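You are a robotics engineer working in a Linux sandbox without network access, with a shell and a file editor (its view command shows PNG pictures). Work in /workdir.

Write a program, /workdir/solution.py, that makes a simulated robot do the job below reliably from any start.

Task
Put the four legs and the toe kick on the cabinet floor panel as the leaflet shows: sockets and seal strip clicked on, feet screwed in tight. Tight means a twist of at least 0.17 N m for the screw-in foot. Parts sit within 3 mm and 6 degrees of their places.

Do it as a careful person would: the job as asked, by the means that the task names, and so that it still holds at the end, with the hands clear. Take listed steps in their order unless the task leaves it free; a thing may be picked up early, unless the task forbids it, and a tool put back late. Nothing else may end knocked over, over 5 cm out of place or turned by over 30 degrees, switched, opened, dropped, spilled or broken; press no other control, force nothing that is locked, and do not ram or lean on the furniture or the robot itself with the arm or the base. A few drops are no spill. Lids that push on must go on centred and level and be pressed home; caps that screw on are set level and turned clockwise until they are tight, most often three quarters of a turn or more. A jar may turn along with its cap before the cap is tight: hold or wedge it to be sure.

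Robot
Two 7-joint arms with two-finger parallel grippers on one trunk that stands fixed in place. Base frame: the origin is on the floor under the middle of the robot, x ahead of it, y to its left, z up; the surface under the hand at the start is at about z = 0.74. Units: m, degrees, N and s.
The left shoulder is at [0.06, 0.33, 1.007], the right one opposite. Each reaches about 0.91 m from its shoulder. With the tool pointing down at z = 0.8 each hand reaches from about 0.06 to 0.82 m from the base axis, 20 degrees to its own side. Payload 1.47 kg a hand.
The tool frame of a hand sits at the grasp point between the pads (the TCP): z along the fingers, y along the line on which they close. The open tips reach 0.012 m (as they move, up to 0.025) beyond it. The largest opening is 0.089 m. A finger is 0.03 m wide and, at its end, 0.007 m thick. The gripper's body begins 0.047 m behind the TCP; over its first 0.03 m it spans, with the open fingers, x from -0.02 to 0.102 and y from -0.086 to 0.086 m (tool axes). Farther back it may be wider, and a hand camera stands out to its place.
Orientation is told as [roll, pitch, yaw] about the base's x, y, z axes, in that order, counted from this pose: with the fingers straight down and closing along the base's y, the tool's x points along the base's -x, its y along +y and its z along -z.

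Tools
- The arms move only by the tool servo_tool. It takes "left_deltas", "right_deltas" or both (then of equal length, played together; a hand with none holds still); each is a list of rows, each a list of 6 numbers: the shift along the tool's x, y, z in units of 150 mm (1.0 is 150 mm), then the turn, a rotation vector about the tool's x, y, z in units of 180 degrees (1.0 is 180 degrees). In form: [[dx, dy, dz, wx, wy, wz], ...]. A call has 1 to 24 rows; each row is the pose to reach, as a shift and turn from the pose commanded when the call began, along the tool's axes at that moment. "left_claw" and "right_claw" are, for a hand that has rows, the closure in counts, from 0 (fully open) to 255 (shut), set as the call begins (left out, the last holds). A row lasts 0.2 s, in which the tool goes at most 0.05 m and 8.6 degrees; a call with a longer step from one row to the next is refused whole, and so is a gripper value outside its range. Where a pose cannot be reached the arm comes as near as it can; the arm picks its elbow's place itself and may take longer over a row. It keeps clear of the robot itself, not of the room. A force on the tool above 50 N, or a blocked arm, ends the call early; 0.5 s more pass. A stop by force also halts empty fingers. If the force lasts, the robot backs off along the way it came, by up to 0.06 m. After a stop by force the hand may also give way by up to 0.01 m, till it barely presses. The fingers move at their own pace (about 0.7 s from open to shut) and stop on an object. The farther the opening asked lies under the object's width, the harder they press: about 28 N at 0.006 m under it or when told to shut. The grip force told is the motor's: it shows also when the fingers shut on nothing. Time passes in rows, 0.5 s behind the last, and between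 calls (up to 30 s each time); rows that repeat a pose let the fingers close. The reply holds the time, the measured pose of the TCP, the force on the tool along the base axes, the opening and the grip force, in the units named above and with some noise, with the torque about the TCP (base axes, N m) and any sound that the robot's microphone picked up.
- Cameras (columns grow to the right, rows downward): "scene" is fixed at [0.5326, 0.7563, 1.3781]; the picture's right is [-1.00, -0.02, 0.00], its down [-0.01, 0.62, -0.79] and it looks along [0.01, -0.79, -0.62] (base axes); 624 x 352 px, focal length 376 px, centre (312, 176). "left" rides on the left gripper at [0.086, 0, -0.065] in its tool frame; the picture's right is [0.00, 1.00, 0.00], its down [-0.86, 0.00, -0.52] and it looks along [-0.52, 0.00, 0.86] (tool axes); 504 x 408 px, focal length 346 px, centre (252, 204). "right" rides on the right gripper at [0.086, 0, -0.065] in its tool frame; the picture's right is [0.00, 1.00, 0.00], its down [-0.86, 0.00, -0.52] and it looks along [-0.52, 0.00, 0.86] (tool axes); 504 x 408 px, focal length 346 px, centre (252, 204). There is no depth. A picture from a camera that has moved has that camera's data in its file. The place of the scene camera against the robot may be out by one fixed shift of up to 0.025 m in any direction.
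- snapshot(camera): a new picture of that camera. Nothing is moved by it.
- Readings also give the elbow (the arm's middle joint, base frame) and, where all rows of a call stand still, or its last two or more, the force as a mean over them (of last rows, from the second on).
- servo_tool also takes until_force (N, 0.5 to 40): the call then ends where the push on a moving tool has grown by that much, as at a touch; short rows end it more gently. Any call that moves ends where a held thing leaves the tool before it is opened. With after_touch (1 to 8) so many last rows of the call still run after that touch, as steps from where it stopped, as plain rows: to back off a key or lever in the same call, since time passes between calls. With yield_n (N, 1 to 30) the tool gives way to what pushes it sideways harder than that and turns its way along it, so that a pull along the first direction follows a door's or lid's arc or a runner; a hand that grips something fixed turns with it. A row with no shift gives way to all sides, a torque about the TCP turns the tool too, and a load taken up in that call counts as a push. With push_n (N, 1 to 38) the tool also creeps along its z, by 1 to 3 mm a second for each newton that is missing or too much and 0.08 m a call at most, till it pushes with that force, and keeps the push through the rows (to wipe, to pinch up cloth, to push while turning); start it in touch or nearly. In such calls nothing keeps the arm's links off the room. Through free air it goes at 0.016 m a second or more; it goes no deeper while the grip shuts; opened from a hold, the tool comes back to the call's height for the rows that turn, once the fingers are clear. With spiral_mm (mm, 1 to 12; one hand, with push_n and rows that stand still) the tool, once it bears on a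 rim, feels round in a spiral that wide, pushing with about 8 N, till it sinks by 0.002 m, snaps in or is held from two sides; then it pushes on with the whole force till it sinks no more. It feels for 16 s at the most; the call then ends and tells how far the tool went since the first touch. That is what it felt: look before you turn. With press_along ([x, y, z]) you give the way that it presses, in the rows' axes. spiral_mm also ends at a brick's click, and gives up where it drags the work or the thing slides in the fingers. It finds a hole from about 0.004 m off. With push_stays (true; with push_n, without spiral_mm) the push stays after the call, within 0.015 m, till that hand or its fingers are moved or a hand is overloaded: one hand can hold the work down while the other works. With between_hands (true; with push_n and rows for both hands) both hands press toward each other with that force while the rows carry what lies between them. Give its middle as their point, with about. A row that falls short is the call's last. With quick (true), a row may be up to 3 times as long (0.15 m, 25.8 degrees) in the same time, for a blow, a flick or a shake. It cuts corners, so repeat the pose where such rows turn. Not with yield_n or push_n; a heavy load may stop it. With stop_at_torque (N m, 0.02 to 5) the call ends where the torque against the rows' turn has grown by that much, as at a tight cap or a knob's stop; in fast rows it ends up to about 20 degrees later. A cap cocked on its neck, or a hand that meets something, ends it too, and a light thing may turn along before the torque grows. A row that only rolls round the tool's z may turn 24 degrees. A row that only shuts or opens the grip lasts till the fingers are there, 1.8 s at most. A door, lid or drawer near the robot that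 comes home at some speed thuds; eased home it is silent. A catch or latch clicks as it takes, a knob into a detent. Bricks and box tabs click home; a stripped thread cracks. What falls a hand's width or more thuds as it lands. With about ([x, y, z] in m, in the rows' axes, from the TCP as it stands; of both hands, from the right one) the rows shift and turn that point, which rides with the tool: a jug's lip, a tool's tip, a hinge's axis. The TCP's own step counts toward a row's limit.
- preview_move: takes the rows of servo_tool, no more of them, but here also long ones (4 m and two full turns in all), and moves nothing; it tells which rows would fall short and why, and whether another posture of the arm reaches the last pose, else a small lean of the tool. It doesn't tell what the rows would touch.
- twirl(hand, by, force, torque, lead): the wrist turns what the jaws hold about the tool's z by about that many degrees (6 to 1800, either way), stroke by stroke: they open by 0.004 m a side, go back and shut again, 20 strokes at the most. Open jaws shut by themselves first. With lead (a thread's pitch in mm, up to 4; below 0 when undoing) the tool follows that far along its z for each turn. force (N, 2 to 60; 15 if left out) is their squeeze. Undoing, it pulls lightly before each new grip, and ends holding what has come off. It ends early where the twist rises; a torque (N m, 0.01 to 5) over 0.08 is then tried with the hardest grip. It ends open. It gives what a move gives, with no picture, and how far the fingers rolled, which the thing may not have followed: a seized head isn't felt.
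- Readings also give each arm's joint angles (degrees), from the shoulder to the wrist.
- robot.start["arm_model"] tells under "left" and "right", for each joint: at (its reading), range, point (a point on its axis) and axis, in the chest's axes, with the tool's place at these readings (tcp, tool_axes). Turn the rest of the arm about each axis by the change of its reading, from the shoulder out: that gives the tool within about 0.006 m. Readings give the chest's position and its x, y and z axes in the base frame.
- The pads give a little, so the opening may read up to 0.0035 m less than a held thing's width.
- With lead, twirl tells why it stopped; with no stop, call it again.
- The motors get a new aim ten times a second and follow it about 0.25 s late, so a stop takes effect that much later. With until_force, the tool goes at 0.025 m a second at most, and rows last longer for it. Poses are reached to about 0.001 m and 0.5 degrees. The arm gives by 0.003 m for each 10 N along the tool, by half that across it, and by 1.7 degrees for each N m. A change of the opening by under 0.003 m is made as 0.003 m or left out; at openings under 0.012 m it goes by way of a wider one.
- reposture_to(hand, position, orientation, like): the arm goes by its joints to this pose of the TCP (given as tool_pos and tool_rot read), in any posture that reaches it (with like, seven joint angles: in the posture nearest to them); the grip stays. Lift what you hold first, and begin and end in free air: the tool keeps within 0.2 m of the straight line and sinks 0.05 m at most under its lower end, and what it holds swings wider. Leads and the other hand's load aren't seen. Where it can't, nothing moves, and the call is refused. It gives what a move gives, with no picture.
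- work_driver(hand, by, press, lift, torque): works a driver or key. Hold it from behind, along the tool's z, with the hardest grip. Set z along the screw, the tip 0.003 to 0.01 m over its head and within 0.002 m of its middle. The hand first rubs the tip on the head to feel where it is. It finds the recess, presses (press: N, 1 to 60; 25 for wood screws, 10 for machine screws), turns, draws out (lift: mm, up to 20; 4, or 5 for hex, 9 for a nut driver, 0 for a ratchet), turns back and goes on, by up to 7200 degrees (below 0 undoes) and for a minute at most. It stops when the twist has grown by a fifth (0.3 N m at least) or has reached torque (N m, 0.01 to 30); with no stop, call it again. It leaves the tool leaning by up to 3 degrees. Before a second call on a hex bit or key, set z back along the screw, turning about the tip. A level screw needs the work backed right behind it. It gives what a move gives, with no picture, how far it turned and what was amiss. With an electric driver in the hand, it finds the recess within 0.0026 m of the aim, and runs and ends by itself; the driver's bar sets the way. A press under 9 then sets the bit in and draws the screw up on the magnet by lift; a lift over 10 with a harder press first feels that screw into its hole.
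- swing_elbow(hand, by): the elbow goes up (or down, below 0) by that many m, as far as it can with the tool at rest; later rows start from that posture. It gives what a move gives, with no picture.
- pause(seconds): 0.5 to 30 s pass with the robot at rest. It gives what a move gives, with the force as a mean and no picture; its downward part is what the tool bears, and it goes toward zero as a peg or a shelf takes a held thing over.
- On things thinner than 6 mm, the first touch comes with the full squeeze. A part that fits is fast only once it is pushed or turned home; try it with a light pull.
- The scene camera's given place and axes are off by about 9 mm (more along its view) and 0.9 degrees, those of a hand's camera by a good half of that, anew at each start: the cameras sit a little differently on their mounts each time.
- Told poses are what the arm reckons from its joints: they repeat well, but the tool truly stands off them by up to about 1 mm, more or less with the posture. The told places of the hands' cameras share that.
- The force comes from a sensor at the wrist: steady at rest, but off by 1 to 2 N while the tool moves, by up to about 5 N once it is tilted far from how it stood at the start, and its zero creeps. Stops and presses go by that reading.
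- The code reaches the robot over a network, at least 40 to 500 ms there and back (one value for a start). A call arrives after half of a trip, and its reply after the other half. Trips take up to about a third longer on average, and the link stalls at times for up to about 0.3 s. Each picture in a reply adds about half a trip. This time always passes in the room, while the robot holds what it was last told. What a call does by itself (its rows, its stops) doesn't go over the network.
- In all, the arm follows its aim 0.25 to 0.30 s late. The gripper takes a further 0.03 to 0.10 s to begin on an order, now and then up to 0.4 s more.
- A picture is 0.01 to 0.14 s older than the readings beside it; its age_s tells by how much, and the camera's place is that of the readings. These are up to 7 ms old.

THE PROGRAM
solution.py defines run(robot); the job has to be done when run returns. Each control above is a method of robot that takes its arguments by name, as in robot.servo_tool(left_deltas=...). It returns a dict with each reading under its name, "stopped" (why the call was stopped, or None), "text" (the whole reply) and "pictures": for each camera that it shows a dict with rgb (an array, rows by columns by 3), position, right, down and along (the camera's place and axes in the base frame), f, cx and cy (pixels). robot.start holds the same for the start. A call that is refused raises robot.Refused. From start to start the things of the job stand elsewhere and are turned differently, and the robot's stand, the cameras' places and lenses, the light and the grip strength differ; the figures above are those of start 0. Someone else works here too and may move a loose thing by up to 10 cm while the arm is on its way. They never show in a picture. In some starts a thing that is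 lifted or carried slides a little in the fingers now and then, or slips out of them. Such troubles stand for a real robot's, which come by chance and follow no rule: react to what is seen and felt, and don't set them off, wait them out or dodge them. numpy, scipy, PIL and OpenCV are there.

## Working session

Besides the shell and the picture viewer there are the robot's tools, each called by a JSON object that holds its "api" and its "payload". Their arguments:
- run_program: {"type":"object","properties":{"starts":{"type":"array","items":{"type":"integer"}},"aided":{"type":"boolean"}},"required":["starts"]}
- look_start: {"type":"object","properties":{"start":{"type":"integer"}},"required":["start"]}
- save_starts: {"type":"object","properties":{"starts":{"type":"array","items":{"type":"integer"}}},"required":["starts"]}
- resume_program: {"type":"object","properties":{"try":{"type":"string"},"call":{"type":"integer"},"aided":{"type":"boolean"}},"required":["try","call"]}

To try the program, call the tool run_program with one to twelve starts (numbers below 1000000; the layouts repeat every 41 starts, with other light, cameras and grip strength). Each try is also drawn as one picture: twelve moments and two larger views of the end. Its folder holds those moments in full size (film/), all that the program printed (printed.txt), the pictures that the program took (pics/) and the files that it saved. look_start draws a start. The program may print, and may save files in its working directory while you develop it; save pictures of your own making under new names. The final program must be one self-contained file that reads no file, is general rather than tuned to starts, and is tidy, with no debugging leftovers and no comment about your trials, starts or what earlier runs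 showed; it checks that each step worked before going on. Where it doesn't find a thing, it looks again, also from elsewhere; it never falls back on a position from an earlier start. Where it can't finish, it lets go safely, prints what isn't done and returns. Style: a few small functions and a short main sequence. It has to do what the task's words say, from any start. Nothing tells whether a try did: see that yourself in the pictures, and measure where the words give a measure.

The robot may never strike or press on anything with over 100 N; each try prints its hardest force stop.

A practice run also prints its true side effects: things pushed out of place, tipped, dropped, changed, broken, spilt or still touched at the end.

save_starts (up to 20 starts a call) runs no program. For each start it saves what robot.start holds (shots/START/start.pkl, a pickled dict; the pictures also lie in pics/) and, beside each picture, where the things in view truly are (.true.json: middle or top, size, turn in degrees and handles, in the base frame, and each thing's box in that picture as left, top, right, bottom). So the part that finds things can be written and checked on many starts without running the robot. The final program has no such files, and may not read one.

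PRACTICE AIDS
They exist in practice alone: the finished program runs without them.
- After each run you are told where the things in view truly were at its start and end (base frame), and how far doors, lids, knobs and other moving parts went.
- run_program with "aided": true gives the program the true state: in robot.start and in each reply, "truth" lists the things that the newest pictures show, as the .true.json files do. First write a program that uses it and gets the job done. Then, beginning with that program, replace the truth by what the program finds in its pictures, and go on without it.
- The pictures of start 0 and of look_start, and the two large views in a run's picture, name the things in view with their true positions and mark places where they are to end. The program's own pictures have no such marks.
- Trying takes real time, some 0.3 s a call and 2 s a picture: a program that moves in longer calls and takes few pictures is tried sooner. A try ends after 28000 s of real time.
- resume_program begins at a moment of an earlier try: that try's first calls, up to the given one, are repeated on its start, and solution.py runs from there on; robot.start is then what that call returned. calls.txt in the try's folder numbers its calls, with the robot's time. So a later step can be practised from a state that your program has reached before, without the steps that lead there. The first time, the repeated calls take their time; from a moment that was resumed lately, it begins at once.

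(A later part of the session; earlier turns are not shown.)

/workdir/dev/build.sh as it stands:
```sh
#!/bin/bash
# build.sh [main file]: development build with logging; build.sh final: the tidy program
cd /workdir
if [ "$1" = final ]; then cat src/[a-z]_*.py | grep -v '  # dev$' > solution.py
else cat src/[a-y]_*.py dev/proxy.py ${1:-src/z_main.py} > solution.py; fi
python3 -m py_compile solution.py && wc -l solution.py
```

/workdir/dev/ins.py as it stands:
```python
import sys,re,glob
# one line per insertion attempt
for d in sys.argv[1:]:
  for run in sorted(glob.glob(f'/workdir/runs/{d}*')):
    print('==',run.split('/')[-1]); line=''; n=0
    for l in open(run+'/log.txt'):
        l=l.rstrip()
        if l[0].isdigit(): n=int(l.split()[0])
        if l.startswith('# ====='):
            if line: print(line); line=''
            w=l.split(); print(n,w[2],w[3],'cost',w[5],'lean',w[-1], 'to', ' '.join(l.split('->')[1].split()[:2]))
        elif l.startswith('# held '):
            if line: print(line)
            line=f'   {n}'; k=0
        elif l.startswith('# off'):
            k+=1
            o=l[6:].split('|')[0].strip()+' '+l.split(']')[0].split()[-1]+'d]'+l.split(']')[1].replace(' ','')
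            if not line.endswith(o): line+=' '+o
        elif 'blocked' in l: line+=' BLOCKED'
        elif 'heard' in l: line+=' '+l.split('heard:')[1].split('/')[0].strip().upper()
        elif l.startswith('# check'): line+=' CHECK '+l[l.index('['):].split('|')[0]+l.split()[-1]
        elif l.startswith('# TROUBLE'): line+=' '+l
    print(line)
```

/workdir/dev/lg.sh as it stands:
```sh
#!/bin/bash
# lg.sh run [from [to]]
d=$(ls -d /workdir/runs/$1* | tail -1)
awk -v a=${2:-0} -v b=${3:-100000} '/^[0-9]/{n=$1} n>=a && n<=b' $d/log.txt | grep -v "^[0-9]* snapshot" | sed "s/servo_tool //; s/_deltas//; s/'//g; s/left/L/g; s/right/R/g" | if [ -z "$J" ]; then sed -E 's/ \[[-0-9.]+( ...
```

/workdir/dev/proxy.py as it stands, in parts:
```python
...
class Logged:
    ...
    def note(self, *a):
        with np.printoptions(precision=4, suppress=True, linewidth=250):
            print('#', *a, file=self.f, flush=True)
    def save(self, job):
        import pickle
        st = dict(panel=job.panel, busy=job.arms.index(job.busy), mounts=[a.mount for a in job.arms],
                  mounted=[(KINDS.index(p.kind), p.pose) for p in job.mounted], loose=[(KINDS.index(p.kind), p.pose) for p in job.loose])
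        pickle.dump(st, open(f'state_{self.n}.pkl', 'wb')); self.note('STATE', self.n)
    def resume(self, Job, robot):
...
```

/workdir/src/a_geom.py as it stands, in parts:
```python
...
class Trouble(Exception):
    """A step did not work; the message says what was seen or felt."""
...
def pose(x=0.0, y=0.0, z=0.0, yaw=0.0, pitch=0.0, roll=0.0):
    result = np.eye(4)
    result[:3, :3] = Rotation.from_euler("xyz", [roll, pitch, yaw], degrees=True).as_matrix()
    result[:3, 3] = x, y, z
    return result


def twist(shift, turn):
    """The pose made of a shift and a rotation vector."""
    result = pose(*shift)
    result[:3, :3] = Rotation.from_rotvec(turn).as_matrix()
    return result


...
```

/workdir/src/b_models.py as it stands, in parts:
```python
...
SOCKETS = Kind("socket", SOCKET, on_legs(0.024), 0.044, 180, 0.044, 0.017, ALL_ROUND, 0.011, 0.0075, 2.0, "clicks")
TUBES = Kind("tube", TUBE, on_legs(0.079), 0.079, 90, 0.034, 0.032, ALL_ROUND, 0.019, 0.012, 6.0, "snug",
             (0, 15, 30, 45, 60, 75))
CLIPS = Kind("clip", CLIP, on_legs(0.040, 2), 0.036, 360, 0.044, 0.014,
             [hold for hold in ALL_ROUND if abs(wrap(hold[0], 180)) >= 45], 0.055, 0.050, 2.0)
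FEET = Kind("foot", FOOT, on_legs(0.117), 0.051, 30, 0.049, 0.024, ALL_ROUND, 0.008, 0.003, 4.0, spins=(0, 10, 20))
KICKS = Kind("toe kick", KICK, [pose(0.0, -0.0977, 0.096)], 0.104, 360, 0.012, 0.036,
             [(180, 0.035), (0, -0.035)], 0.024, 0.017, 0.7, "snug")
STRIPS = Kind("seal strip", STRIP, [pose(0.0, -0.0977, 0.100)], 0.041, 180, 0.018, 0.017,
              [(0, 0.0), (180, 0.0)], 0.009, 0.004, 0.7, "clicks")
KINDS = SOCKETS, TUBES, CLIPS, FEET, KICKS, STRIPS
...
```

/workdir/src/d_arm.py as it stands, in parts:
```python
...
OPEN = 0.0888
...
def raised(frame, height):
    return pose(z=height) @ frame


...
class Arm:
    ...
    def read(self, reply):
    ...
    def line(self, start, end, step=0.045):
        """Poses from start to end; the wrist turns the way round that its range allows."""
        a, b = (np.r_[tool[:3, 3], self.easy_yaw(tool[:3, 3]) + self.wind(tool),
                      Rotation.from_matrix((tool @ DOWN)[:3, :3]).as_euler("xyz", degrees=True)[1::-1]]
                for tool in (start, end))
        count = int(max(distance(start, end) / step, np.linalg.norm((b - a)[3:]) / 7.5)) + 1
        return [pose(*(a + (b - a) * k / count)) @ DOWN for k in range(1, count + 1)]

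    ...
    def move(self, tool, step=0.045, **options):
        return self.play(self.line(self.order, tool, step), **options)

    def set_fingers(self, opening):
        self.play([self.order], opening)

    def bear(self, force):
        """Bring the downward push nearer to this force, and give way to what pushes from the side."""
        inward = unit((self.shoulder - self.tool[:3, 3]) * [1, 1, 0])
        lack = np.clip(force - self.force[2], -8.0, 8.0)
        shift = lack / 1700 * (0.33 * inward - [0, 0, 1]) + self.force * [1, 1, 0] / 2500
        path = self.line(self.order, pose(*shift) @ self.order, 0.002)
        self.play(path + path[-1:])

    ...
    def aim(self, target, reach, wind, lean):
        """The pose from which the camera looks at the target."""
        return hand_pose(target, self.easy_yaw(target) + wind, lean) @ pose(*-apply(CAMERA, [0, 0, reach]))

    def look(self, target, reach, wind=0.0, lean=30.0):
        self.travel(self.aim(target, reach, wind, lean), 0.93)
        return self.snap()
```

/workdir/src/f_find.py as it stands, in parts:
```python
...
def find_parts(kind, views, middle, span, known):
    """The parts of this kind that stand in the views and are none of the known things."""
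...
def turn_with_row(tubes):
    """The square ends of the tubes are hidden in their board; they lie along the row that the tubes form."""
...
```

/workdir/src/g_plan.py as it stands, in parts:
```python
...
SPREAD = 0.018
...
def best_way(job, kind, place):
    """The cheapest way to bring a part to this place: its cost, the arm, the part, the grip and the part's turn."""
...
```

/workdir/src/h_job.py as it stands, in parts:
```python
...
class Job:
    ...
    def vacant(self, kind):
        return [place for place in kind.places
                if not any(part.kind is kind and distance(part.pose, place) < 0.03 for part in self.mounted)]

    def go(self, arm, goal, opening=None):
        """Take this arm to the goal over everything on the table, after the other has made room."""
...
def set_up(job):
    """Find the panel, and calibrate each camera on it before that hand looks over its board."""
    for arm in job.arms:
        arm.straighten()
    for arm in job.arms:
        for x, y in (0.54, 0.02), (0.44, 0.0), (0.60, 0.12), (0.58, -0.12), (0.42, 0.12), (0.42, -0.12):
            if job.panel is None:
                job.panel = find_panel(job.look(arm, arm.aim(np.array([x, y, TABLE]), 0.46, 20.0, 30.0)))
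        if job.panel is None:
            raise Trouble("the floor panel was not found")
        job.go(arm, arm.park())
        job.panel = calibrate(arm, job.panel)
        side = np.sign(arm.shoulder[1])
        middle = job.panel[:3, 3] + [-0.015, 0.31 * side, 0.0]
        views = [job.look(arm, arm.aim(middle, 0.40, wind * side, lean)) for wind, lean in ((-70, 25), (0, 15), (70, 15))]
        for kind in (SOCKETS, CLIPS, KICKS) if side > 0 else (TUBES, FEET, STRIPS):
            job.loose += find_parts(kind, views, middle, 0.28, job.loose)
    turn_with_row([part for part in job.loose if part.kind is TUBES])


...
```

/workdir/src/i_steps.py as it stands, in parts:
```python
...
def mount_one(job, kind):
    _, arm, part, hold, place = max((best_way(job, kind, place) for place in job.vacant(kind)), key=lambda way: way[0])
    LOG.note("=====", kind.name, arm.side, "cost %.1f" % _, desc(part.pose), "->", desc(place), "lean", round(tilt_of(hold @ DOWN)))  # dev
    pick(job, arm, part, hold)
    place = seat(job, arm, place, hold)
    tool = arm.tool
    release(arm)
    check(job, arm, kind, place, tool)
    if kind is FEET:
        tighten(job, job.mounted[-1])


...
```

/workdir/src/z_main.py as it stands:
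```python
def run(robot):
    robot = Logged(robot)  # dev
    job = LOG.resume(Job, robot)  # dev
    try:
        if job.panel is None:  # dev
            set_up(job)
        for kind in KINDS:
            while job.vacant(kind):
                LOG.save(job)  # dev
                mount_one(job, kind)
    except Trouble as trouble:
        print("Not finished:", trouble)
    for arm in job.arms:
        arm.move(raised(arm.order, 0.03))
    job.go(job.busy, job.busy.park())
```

```bash
cd /workdir; python3 dev/ins.py 018; W=200 dev/lg.sh 018 58 80; W=200 dev/lg.sh 018 245 272
```

```text
== 018_start20
0 socket left cost 0.3 lean 0 to [-105.0 100.0
   60 [0.7 -0.3 10.2 0.2d] [1.3 -0.6 9.7 0.2d] [1.7 -0.6 8.1 0.5d] [1.6 -0.4 7.1 -0.4d] SNAP [2.2 -0.3 0.2 -0.4d]F16 CHECK [0.1 -0.2 -0.2 0.77
80 socket right cost 0.3 lean 0 to [105.0 100.0
   93 [0.1 0.2 9.3 -0.2d] [0.6 0.6 7.3 -0.1d] SNAP [1.3 0.4 -0.2 0.1d]F14 CHECK [0.4 0.1 -0.2 0.88
108 socket left cost 0.3 lean 0 to [105.0 -55.0
   122 [0.2 -0.3 9.8 0.1d] [0.0 -0.2 9.7 0.2d] [0.2 -0.5 9.7 2.0d] [-0.3 0.7 9.6 -2.1d] [-0.4 0.0 9.4 0.0d] [-0.4 -0.1 9.3 0.0d] [-0.3 -0.3 9.3 1.5d] [-0.0 -0.4 9.3 -2.0d] [-0.1 -0.4 9.5 0.1d] [0.1 -0.3 9.5 0.0d] [0.4 -0.4 9.5 2.0d] [0.2 -0.7 9.5 -1.9d] [-0.0 -0.2 9.5 -0.2d] [-0.1 -0.3 9.5 -0.1d] [0.0 -0.1 9.5 2.0d] [-0.1 -0.1 9.4 -1.8d] [0.4 -1.1 8.5 0.1d] [1.0 -0.6 7.1 0.2d] SNAP [-0.6 -0.4 -1.6 0.4d]F20 CHECK [-0.1 -0.2 -0.8 0.8
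174 socket left cost 0.0 lean 0 to [-105.0 -55.0
   185 [-0.2 -0.9 9.2 -0.1d] [-0.4 -0.7 7.7 -0.0d] [-0.8 -1.0 6.8 0.5d] SNAP [-1.5 -1.2 -0.9 0.5d]F17 CHECK [-0.4 -0.3 -0.5 0.78
204 tube right cost 0.4 lean 0 to [105.0 100.0
   218 [0.3 -0.3 8.9 -0.1d] [-0.5 -0.6 0.8 -0.1d]F10 CHECK [-0.1 -0.7 -0.2 0.76
231 tube left cost 0.4 lean 0 to [-105.0 100.0
   244 [0.1 -0.5 18.4 0.0d] [0.1 -0.4 18.0 -0.1d] [1.1 0.4 13.9 1.3d] [1.8 0.9 9.5 -1.2d] [1.7 1.0 1.0 -1.2d]F12 CHECK [0.6 0.2 -0.1 0.77
262 tube right cost 0.4 lean 0 to [-105.0 -55.0
   275 [-0.4 -0.1 16.7 -0.1d] [0.7 -0.0 12.7 -0.1d] [0.7 -0.0 7.4 1.3d] [0.5 -0.5 -0.4 1.3d]F13 CHECK [0.1 -0.1 -0.6 0.89
292 tube right cost 0.1 lean 0 to [105.0 -55.0
   303 [0.4 0.6 9.1 0.1d] [0.6 0.7 -0.5 0.1d]F12 CHECK [0.2 0.2 -0.1 0.92
58 L=5 t=110.3 | [0.2878,-0.0991,0.889] [0.0,-0.1,44.9] [0.2,-0.5,-0.4] [0.08,0.04,0.0] 0.044
59 pause seconds=0.5 t=111.4 | [0.2881,-0.0986,0.8892] [0.0,-0.1,45.0] [0.1,-0.4,-0.2] [0.05,0.01,0.0] 0.044 | [0.2999,-0.4783,1.0374] [0.3,0.0,180.0] [0.1,0.0,-0.1] [-0.01,0.01,0.0] 0.0888
# held socket in tool [-1.2 0.9 6.5 | -0.2 0.2 -44.6] moved [1.1 0.1 -0.1 | 0.2 0.5 -0.1] 0.62
# wide 0.53 0.53
# panel [388.0 7.4 759.1 | -0.0 0.1 90.4] 0.53
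61 L=2 t=112.9 | [0.2884,-0.0997,0.8129] [-0.2,-0.2,45.5] [0.0,-0.4,-0.1] [0.06,0.01,0.0] 0.044
62 L=1 t=113.7 | [0.2885,-0.1,0.8046] [-0.2,-0.2,46.0] [0.3,-0.5,-0.2] [0.07,0.03,-0.01] 0.044
63 L=1 t=114.5 | [0.2886,-0.0996,0.8026] [-0.1,-0.2,46.0] [0.3,-0.1,-0.3] [0.02,0.03,0.01] 0.044
64 until_force=3,L=6 t=115.9 | [0.2888,-0.0991,0.7998] [-0.1,-0.2,46.0] [0.1,0.1,0.4] [0.03,0.02,0.01] 0.044 >> row 4: TOUCH; cmd=line
# off [0.7 -0.3 10.2 | 0.0 0.1 0.2]
65 L=4 t=117.3 | [0.2891,-0.0985,0.7993] [-0.3,-0.1,46.0] [-0.3,3.1,7.2] [0.02,0.04,-0.02] 0.044
# off [1.3 -0.6 9.7 | -0.0 0.3 0.2]
66 L=2 t=118.4 | [0.2891,-0.0981,0.7977] [-0.3,-0.2,45.9] [0.4,-0.8,4.8] [0.04,-0.03,-0.02] 0.044
67 stop_at_torque=0.2,L=6 t=120.0 | [0.2891,-0.0981,0.7977] [-0.2,-0.3,46.3] [0.7,-0.8,0.8] [0.06,0.0,-0.15] 0.044 >> row 5: the torque grew by the amount asked; cmd=meas
# off [1.7 -0.6 8.1 | -0.1 0.1 0.5]
68 L=4 t=121.4 | [0.289,-0.0983,0.7969] [-0.4,-0.3,46.3] [-0.1,1.0,6.8] [0.1,0.05,-0.15] 0.044
69 stop_at_torque=0.2,L=12 t=123.9 | [0.2889,-0.0982,0.7967] [-0.5,-0.2,45.4] [0.3,0.0,0.7] [-0.01,0.05,0.15] 0.044 >> row 8: the torque grew by the amount asked; cmd=meas
# off [1.6 -0.4 7.1 | -0.3 0.4 -0.4]
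70 L=3 t=125.2 | [0.2888,-0.0981,0.7967] [-0.6,-0.3,45.4] [0.0,0.8,5.6] [0.05,0.08,0.14] 0.044
71 L=3 t=126.4 | [0.2887,-0.0979,0.7951] [-1.0,-0.2,45.5] [0.5,-0.8,9.3] [0.02,0.02,0.24] 0.044
72 L=3 t=127.6 | [0.2889,-0.098,0.7943] [-1.0,-0.2,45.5] [-0.5,1.1,13.7] [0.05,0.05,0.27] 0.044
73 L=3 t=128.8 | [0.2886,-0.0977,0.7937] [-1.3,-0.1,45.5] [-1.2,0.1,18.1] [0.02,0.07,0.29] 0.044
74 L=3 t=130.1 | [0.2887,-0.0975,0.7898] [-1.6,0.0,45.5] [1.7,-3.0,15.7] [-0.03,-0.02,0.26] 0.044 >> heard: snap
# off [2.2 -0.3 0.2 | -0.9 1.3 -0.4] F 16
75 L=3 t=131.3 | [0.2887,-0.0976,0.7897] [-1.4,-0.1,45.5] [0.0,-1.0,0.2] [0.02,-0.03,0.28] 0.044
76 L_claw=77,L=1 t=132.3 | [0.2887,-0.0975,0.7896] [-1.4,-0.1,45.0] [0.0,-0.4,0.0] [0.05,0.0,0.0] 0.062
77 L=3 t=133.6 | [0.2887,-0.0971,0.8155] [-1.4,-0.1,45.0] [0.3,-0.1,-0.1] [0.02,0.04,0.0] 0.062
78 L_claw=0,L=5 t=135.2 | [0.2867,-0.0964,0.89] [-1.5,0.0,45.6] [0.2,-0.1,0.2] [0.01,0.03,0.0] 0.0888
79 pause seconds=0.5 t=136.3 | [0.2867,-0.0964,0.8901] [-1.6,-0.1,45.5] [0.2,0.0,0.2] [0.0,0.02,0.0] 0.0888 | [0.3001,-0.4783,1.0373] [0.3,0.0,180.0] [0.1,0.2,0.0] [-0.03,0.01,-0.01] 0.0888
# panel [388.5 8.0 759.0 | -0.0 0.0 90.4] 0.64
# check socket [0.1 -0.2 -0.2 | -0.1 0.2 0.2] 0.77
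# STATE 80
# ===== socket R cost 0.3 [424.6 228.8 784.6 | -0.0 0.0 -87.4] -> [105.0 100.0 24.0 | 0.0 0.0 180.0] lean 0
245 L=2 t=387.6 | [0.2903,-0.0982,0.8602] [0.2,-0.2,45.0] [0.4,-0.3,0.0] [0.04,0.04,0.0] 0.034
246 L=1 t=388.4 | [0.2894,-0.0989,0.8518] [0.2,-0.3,45.0] [0.3,-0.2,0.0] [0.03,0.03,-0.01] 0.034
247 L=1 t=389.4 | [0.2897,-0.0989,0.8494] [0.2,-0.2,45.0] [0.4,-0.2,0.1] [0.04,0.04,-0.01] 0.034
248 until_force=3,L=8 t=390.8 | [0.2899,-0.0984,0.8471] [0.2,-0.3,45.0] [0.1,0.3,0.7] [0.03,0.05,0.0] 0.034 >> row 4: TOUCH; cmd=line
# off [0.1 -0.5 18.4 | -0.1 -0.1 0.0]
249 L=4 t=392.2 | [0.2898,-0.0985,0.8467] [0.1,-0.2,44.9] [-0.3,1.5,7.2] [0.07,0.1,-0.03] 0.034
# off [0.1 -0.4 18.0 | -0.1 0.1 -0.1]
250 L=2 t=393.3 | [0.2891,-0.0977,0.8427] [-0.1,-0.1,45.0] [0.9,-2.6,0.7] [-0.11,0.02,0.03] 0.034
251 stop_at_torque=0.2,L=6 t=394.5 | [0.289,-0.0975,0.8426] [-0.3,0.0,46.3] [0.7,-1.5,0.4] [0.0,0.03,-0.13] 0.034 >> row 4: the torque grew by the amount asked; cmd=meas
# off [1.1 0.4 13.9 | -0.2 0.5 1.3]
252 L=4 t=396.0 | [0.2888,-0.0974,0.8403] [-0.4,-0.1,46.3] [0.6,-0.5,4.6] [0.07,0.02,-0.14] 0.034
253 stop_at_torque=0.2,L=12 t=397.5 | [0.2885,-0.0969,0.8382] [-0.5,0.1,43.8] [0.8,-1.0,0.5] [0.01,0.02,0.02] 0.034 >> row 5: the torque grew by the amount asked; cmd=meas
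# off [1.8 0.9 9.5 | -0.3 0.7 -1.2]
254 until_force=6,L=2 t=398.6 | [0.2885,-0.0971,0.8304] [-0.5,0.0,43.8] [0.6,-0.3,0.2] [-0.01,0.03,0.0] 0.034
255 L=3 t=399.8 | [0.2887,-0.097,0.8298] [-0.6,0.0,43.8] [0.5,-0.4,4.3] [0.09,0.03,0.0] 0.034
256 L=3 t=401.1 | [0.2885,-0.097,0.8297] [-0.6,0.0,43.8] [-0.2,1.8,12.2] [0.23,0.09,0.01] 0.034
# off [1.7 1.0 1.0 | -0.4 0.7 -1.2] F 12
257 L=2 t=402.9 | [0.2886,-0.0971,0.8297] [-0.5,0.0,43.8] [0.6,-0.4,0.8] [0.03,-0.01,0.01] 0.034
258 L_claw=105,L=1 t=403.9 | [0.2879,-0.0974,0.8296] [-0.5,0.0,43.8] [0.4,-0.2,0.6] [0.04,0.04,0.0] 0.0528
259 L=5 t=405.5 | [0.2872,-0.0974,0.8694] [-0.6,0.0,43.8] [0.4,-0.3,0.3] [0.06,0.03,-0.01] 0.0528
260 L_claw=0,L=3 t=406.8 | [0.2881,-0.0957,0.9296] [-0.5,0.0,43.7] [0.2,-0.2,0.4] [0.04,0.01,-0.01] 0.0888
261 pause seconds=0.5 t=407.9 | [0.2881,-0.0958,0.9294] [-0.5,0.0,43.7] [0.3,-0.3,0.5] [0.05,0.02,-0.01] 0.0888 | [0.2994,-0.4784,1.0375] [0.0,0.1,179.9] [0.2,0.2,0.2] [-0.03,0.02,-0.02] 0.0888
# panel [387.0 7.6 759.0 | -0.0 0.2 90.4] 0.77
# check tube [0.6 0.2 -0.1 | -0.1 0.1 -0.0] 0.77
# STATE 262
# ===== tube R cost 0.4 [546.7 -251.6 818.5 | 0.0 0.0 175.2] -> [-105.0 -55.0 79.0 | 0.0 0.0 90.0] lean 0
263 L=21 t=413.3 | [0.301,0.479,1.0364] [0.0,-0.2,-180.0] [0.2,-0.4,0.5] [0.06,0.0,0.0] 0.0888
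264 reposture_to hand=L,position=[0.3, 0.479, 1.037],orientation=[0.0, 0.0, 180.0],like=[0.0, -30.0, 0.0, 130.0, 0.0, 70.0, 0.0] t=414.7 | [0.3,0.4787,1.037] [-0.2,0.2,180.0] [0.7,0.0,0.5] [0.0,0.07,-
265 R_claw=0,R=11 t=417.7 | [0.5473,-0.2516,0.9106] [0.0,0.0,115.4] [0.1,0.3,0.0] [-0.05,0.02,-0.01] 0.0884
266 pause seconds=0.5 t=418.8 | [0.3,0.4783,1.0368] [-0.2,0.2,180.0] [0.3,-0.2,0.3] [0.03,0.03,-0.01] 0.0888 | [0.547,-0.2518,0.9106] [0.0,0.0,115.4] [0.1,0.4,0.1] [-0.07,0.01,-0.02] 0.0888
# loose tube [0.9 -0.6 0.3 | 0.0 0.0 -0.0] 0.94
268 R_claw=105,R=2 t=420.1 | [0.5459,-0.2505,0.8534] [0.0,0.0,115.4] [0.1,0.5,0.1] [-0.07,0.01,-0.02] 0.0528
269 until_force=6,R=9 t=422.5 | [0.546,-0.2509,0.8116] [-0.1,0.0,114.8] [0.1,0.3,0.0] [-0.04,0.01,-0.01] 0.0528
270 R=1 t=423.3 | [0.546,-0.2511,0.8106] [0.0,0.0,115.4] [0.1,0.3,0.1] [-0.05,0.01,-0.02] 0.0524
271 R_claw=254,R=1 t=424.6 | [0.5459,-0.2511,0.8106] [0.0,0.0,115.4] [0.2,0.2,0.0] [-0.04,0.04,-0.02] 0.0335
272 R=4 t=426.0 | [0.545,-0.2515,0.8363] [0.0,0.0,115.4] [0.2,0.3,-0.5] [-0.05,0.03,-0.02] 0.0335
```

```bash
cd /workdir; python3 - <<'EOF'
def sub(f, a, b):
    s=open(f).read(); assert a in s, (f,a); open(f,'w').write(s.replace(a,b))
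sub('src/d_arm.py','''        path = self.line(self.order, pose(*shift) @ self.order, 0.002)
''','''        goal = pose(*self.order[:3, 3] + shift, 1.2 * self.torque[2]) @ pose(*-self.order[:3, 3]) @ self.order
        path = self.line(self.order, goal, 0.002)
''')
sub('src/d_arm.py','''and give way to what pushes from the side."""''','''and give way to side force and twist."""''')
sub('src/h_job.py','''        side = np.sign(arm.shoulder[1])
        middle = job.panel[:3, 3] + [-0.015, 0.31 * side, 0.0]
        views = [job.look(arm, arm.aim(middle, 0.40, wind * side, lean)) for wind, lean in ((-70, 25), (0, 15), (70, 15))]
        for kind in (SOCKETS, CLIPS, KICKS) if side > 0 else (TUBES, FEET, STRIPS):
            job.loose += find_parts(kind, views, middle, 0.28, job.loose)
    turn_with_row([part for part in job.loose if part.kind is TUBES])
''','''        survey(job, arm)


def survey(job, arm):
    side = np.sign(arm.shoulder[1])
    middle = job.panel[:3, 3] + [-0.015, 0.31 * side, 0.0]
    views = [job.look(arm, arm.aim(middle, 0.40, wind * side, lean)) for wind, lean in ((-70, 25), (0, 15), (70, 15))]
    for kind in (SOCKETS, CLIPS, KICKS) if side > 0 else (TUBES, FEET, STRIPS):
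        job.loose = [part for part in job.loose if part.kind is not kind]
        job.loose += find_parts(kind, views, middle, 0.28, job.loose)[:len(job.vacant(kind))]
    if side < 0:
        turn_with_row([part for part in job.loose if part.kind is TUBES])
''')
sub('src/i_steps.py','''    _, arm, part, hold, place = max((best_way(job, kind, place) for place in job.vacant(kind)), key=lambda way: way[0])
''','''    ways = [way for place in job.vacant(kind) if (way := best_way(job, kind, place))[0] < np.inf]
    if not ways:
        raise Trouble(f"no {kind.name} is found that can be taken")
    _, arm, part, hold, place = max(ways, key=lambda way: way[0])
''')
open('src/z_main.py','w').write('''def run(robot):
    robot = Logged(robot)  # dev
    job = LOG.resume(Job, robot)  # dev
    if job.panel is None:  # dev
        set_up(job)
    troubles = 0
    for kind in KINDS:
        while job.vacant(kind) and troubles < 3:
            LOG.save(job)  # dev
            try:
                mount_one(job, kind)
            except Trouble as trouble:
                print("Trouble:", trouble)
                LOG.note("TROUBLE", trouble)  # dev
                troubles += 1
                arm = job.busy
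                if arm.held and arm.opening > 0.005:
                    troubles = 9
                    break
                arm.held = None
                arm.set_fingers(min(OPEN, arm.opening + SPREAD))
                arm.move(raised(arm.order, 0.04))
                survey(job, job.arms[kind in (TUBES, FEET, STRIPS)])
    job.go(job.busy, raised(job.busy.order, 0.03))
''')
EOF
dev/build.sh
```

```text
1117 solution.py
```

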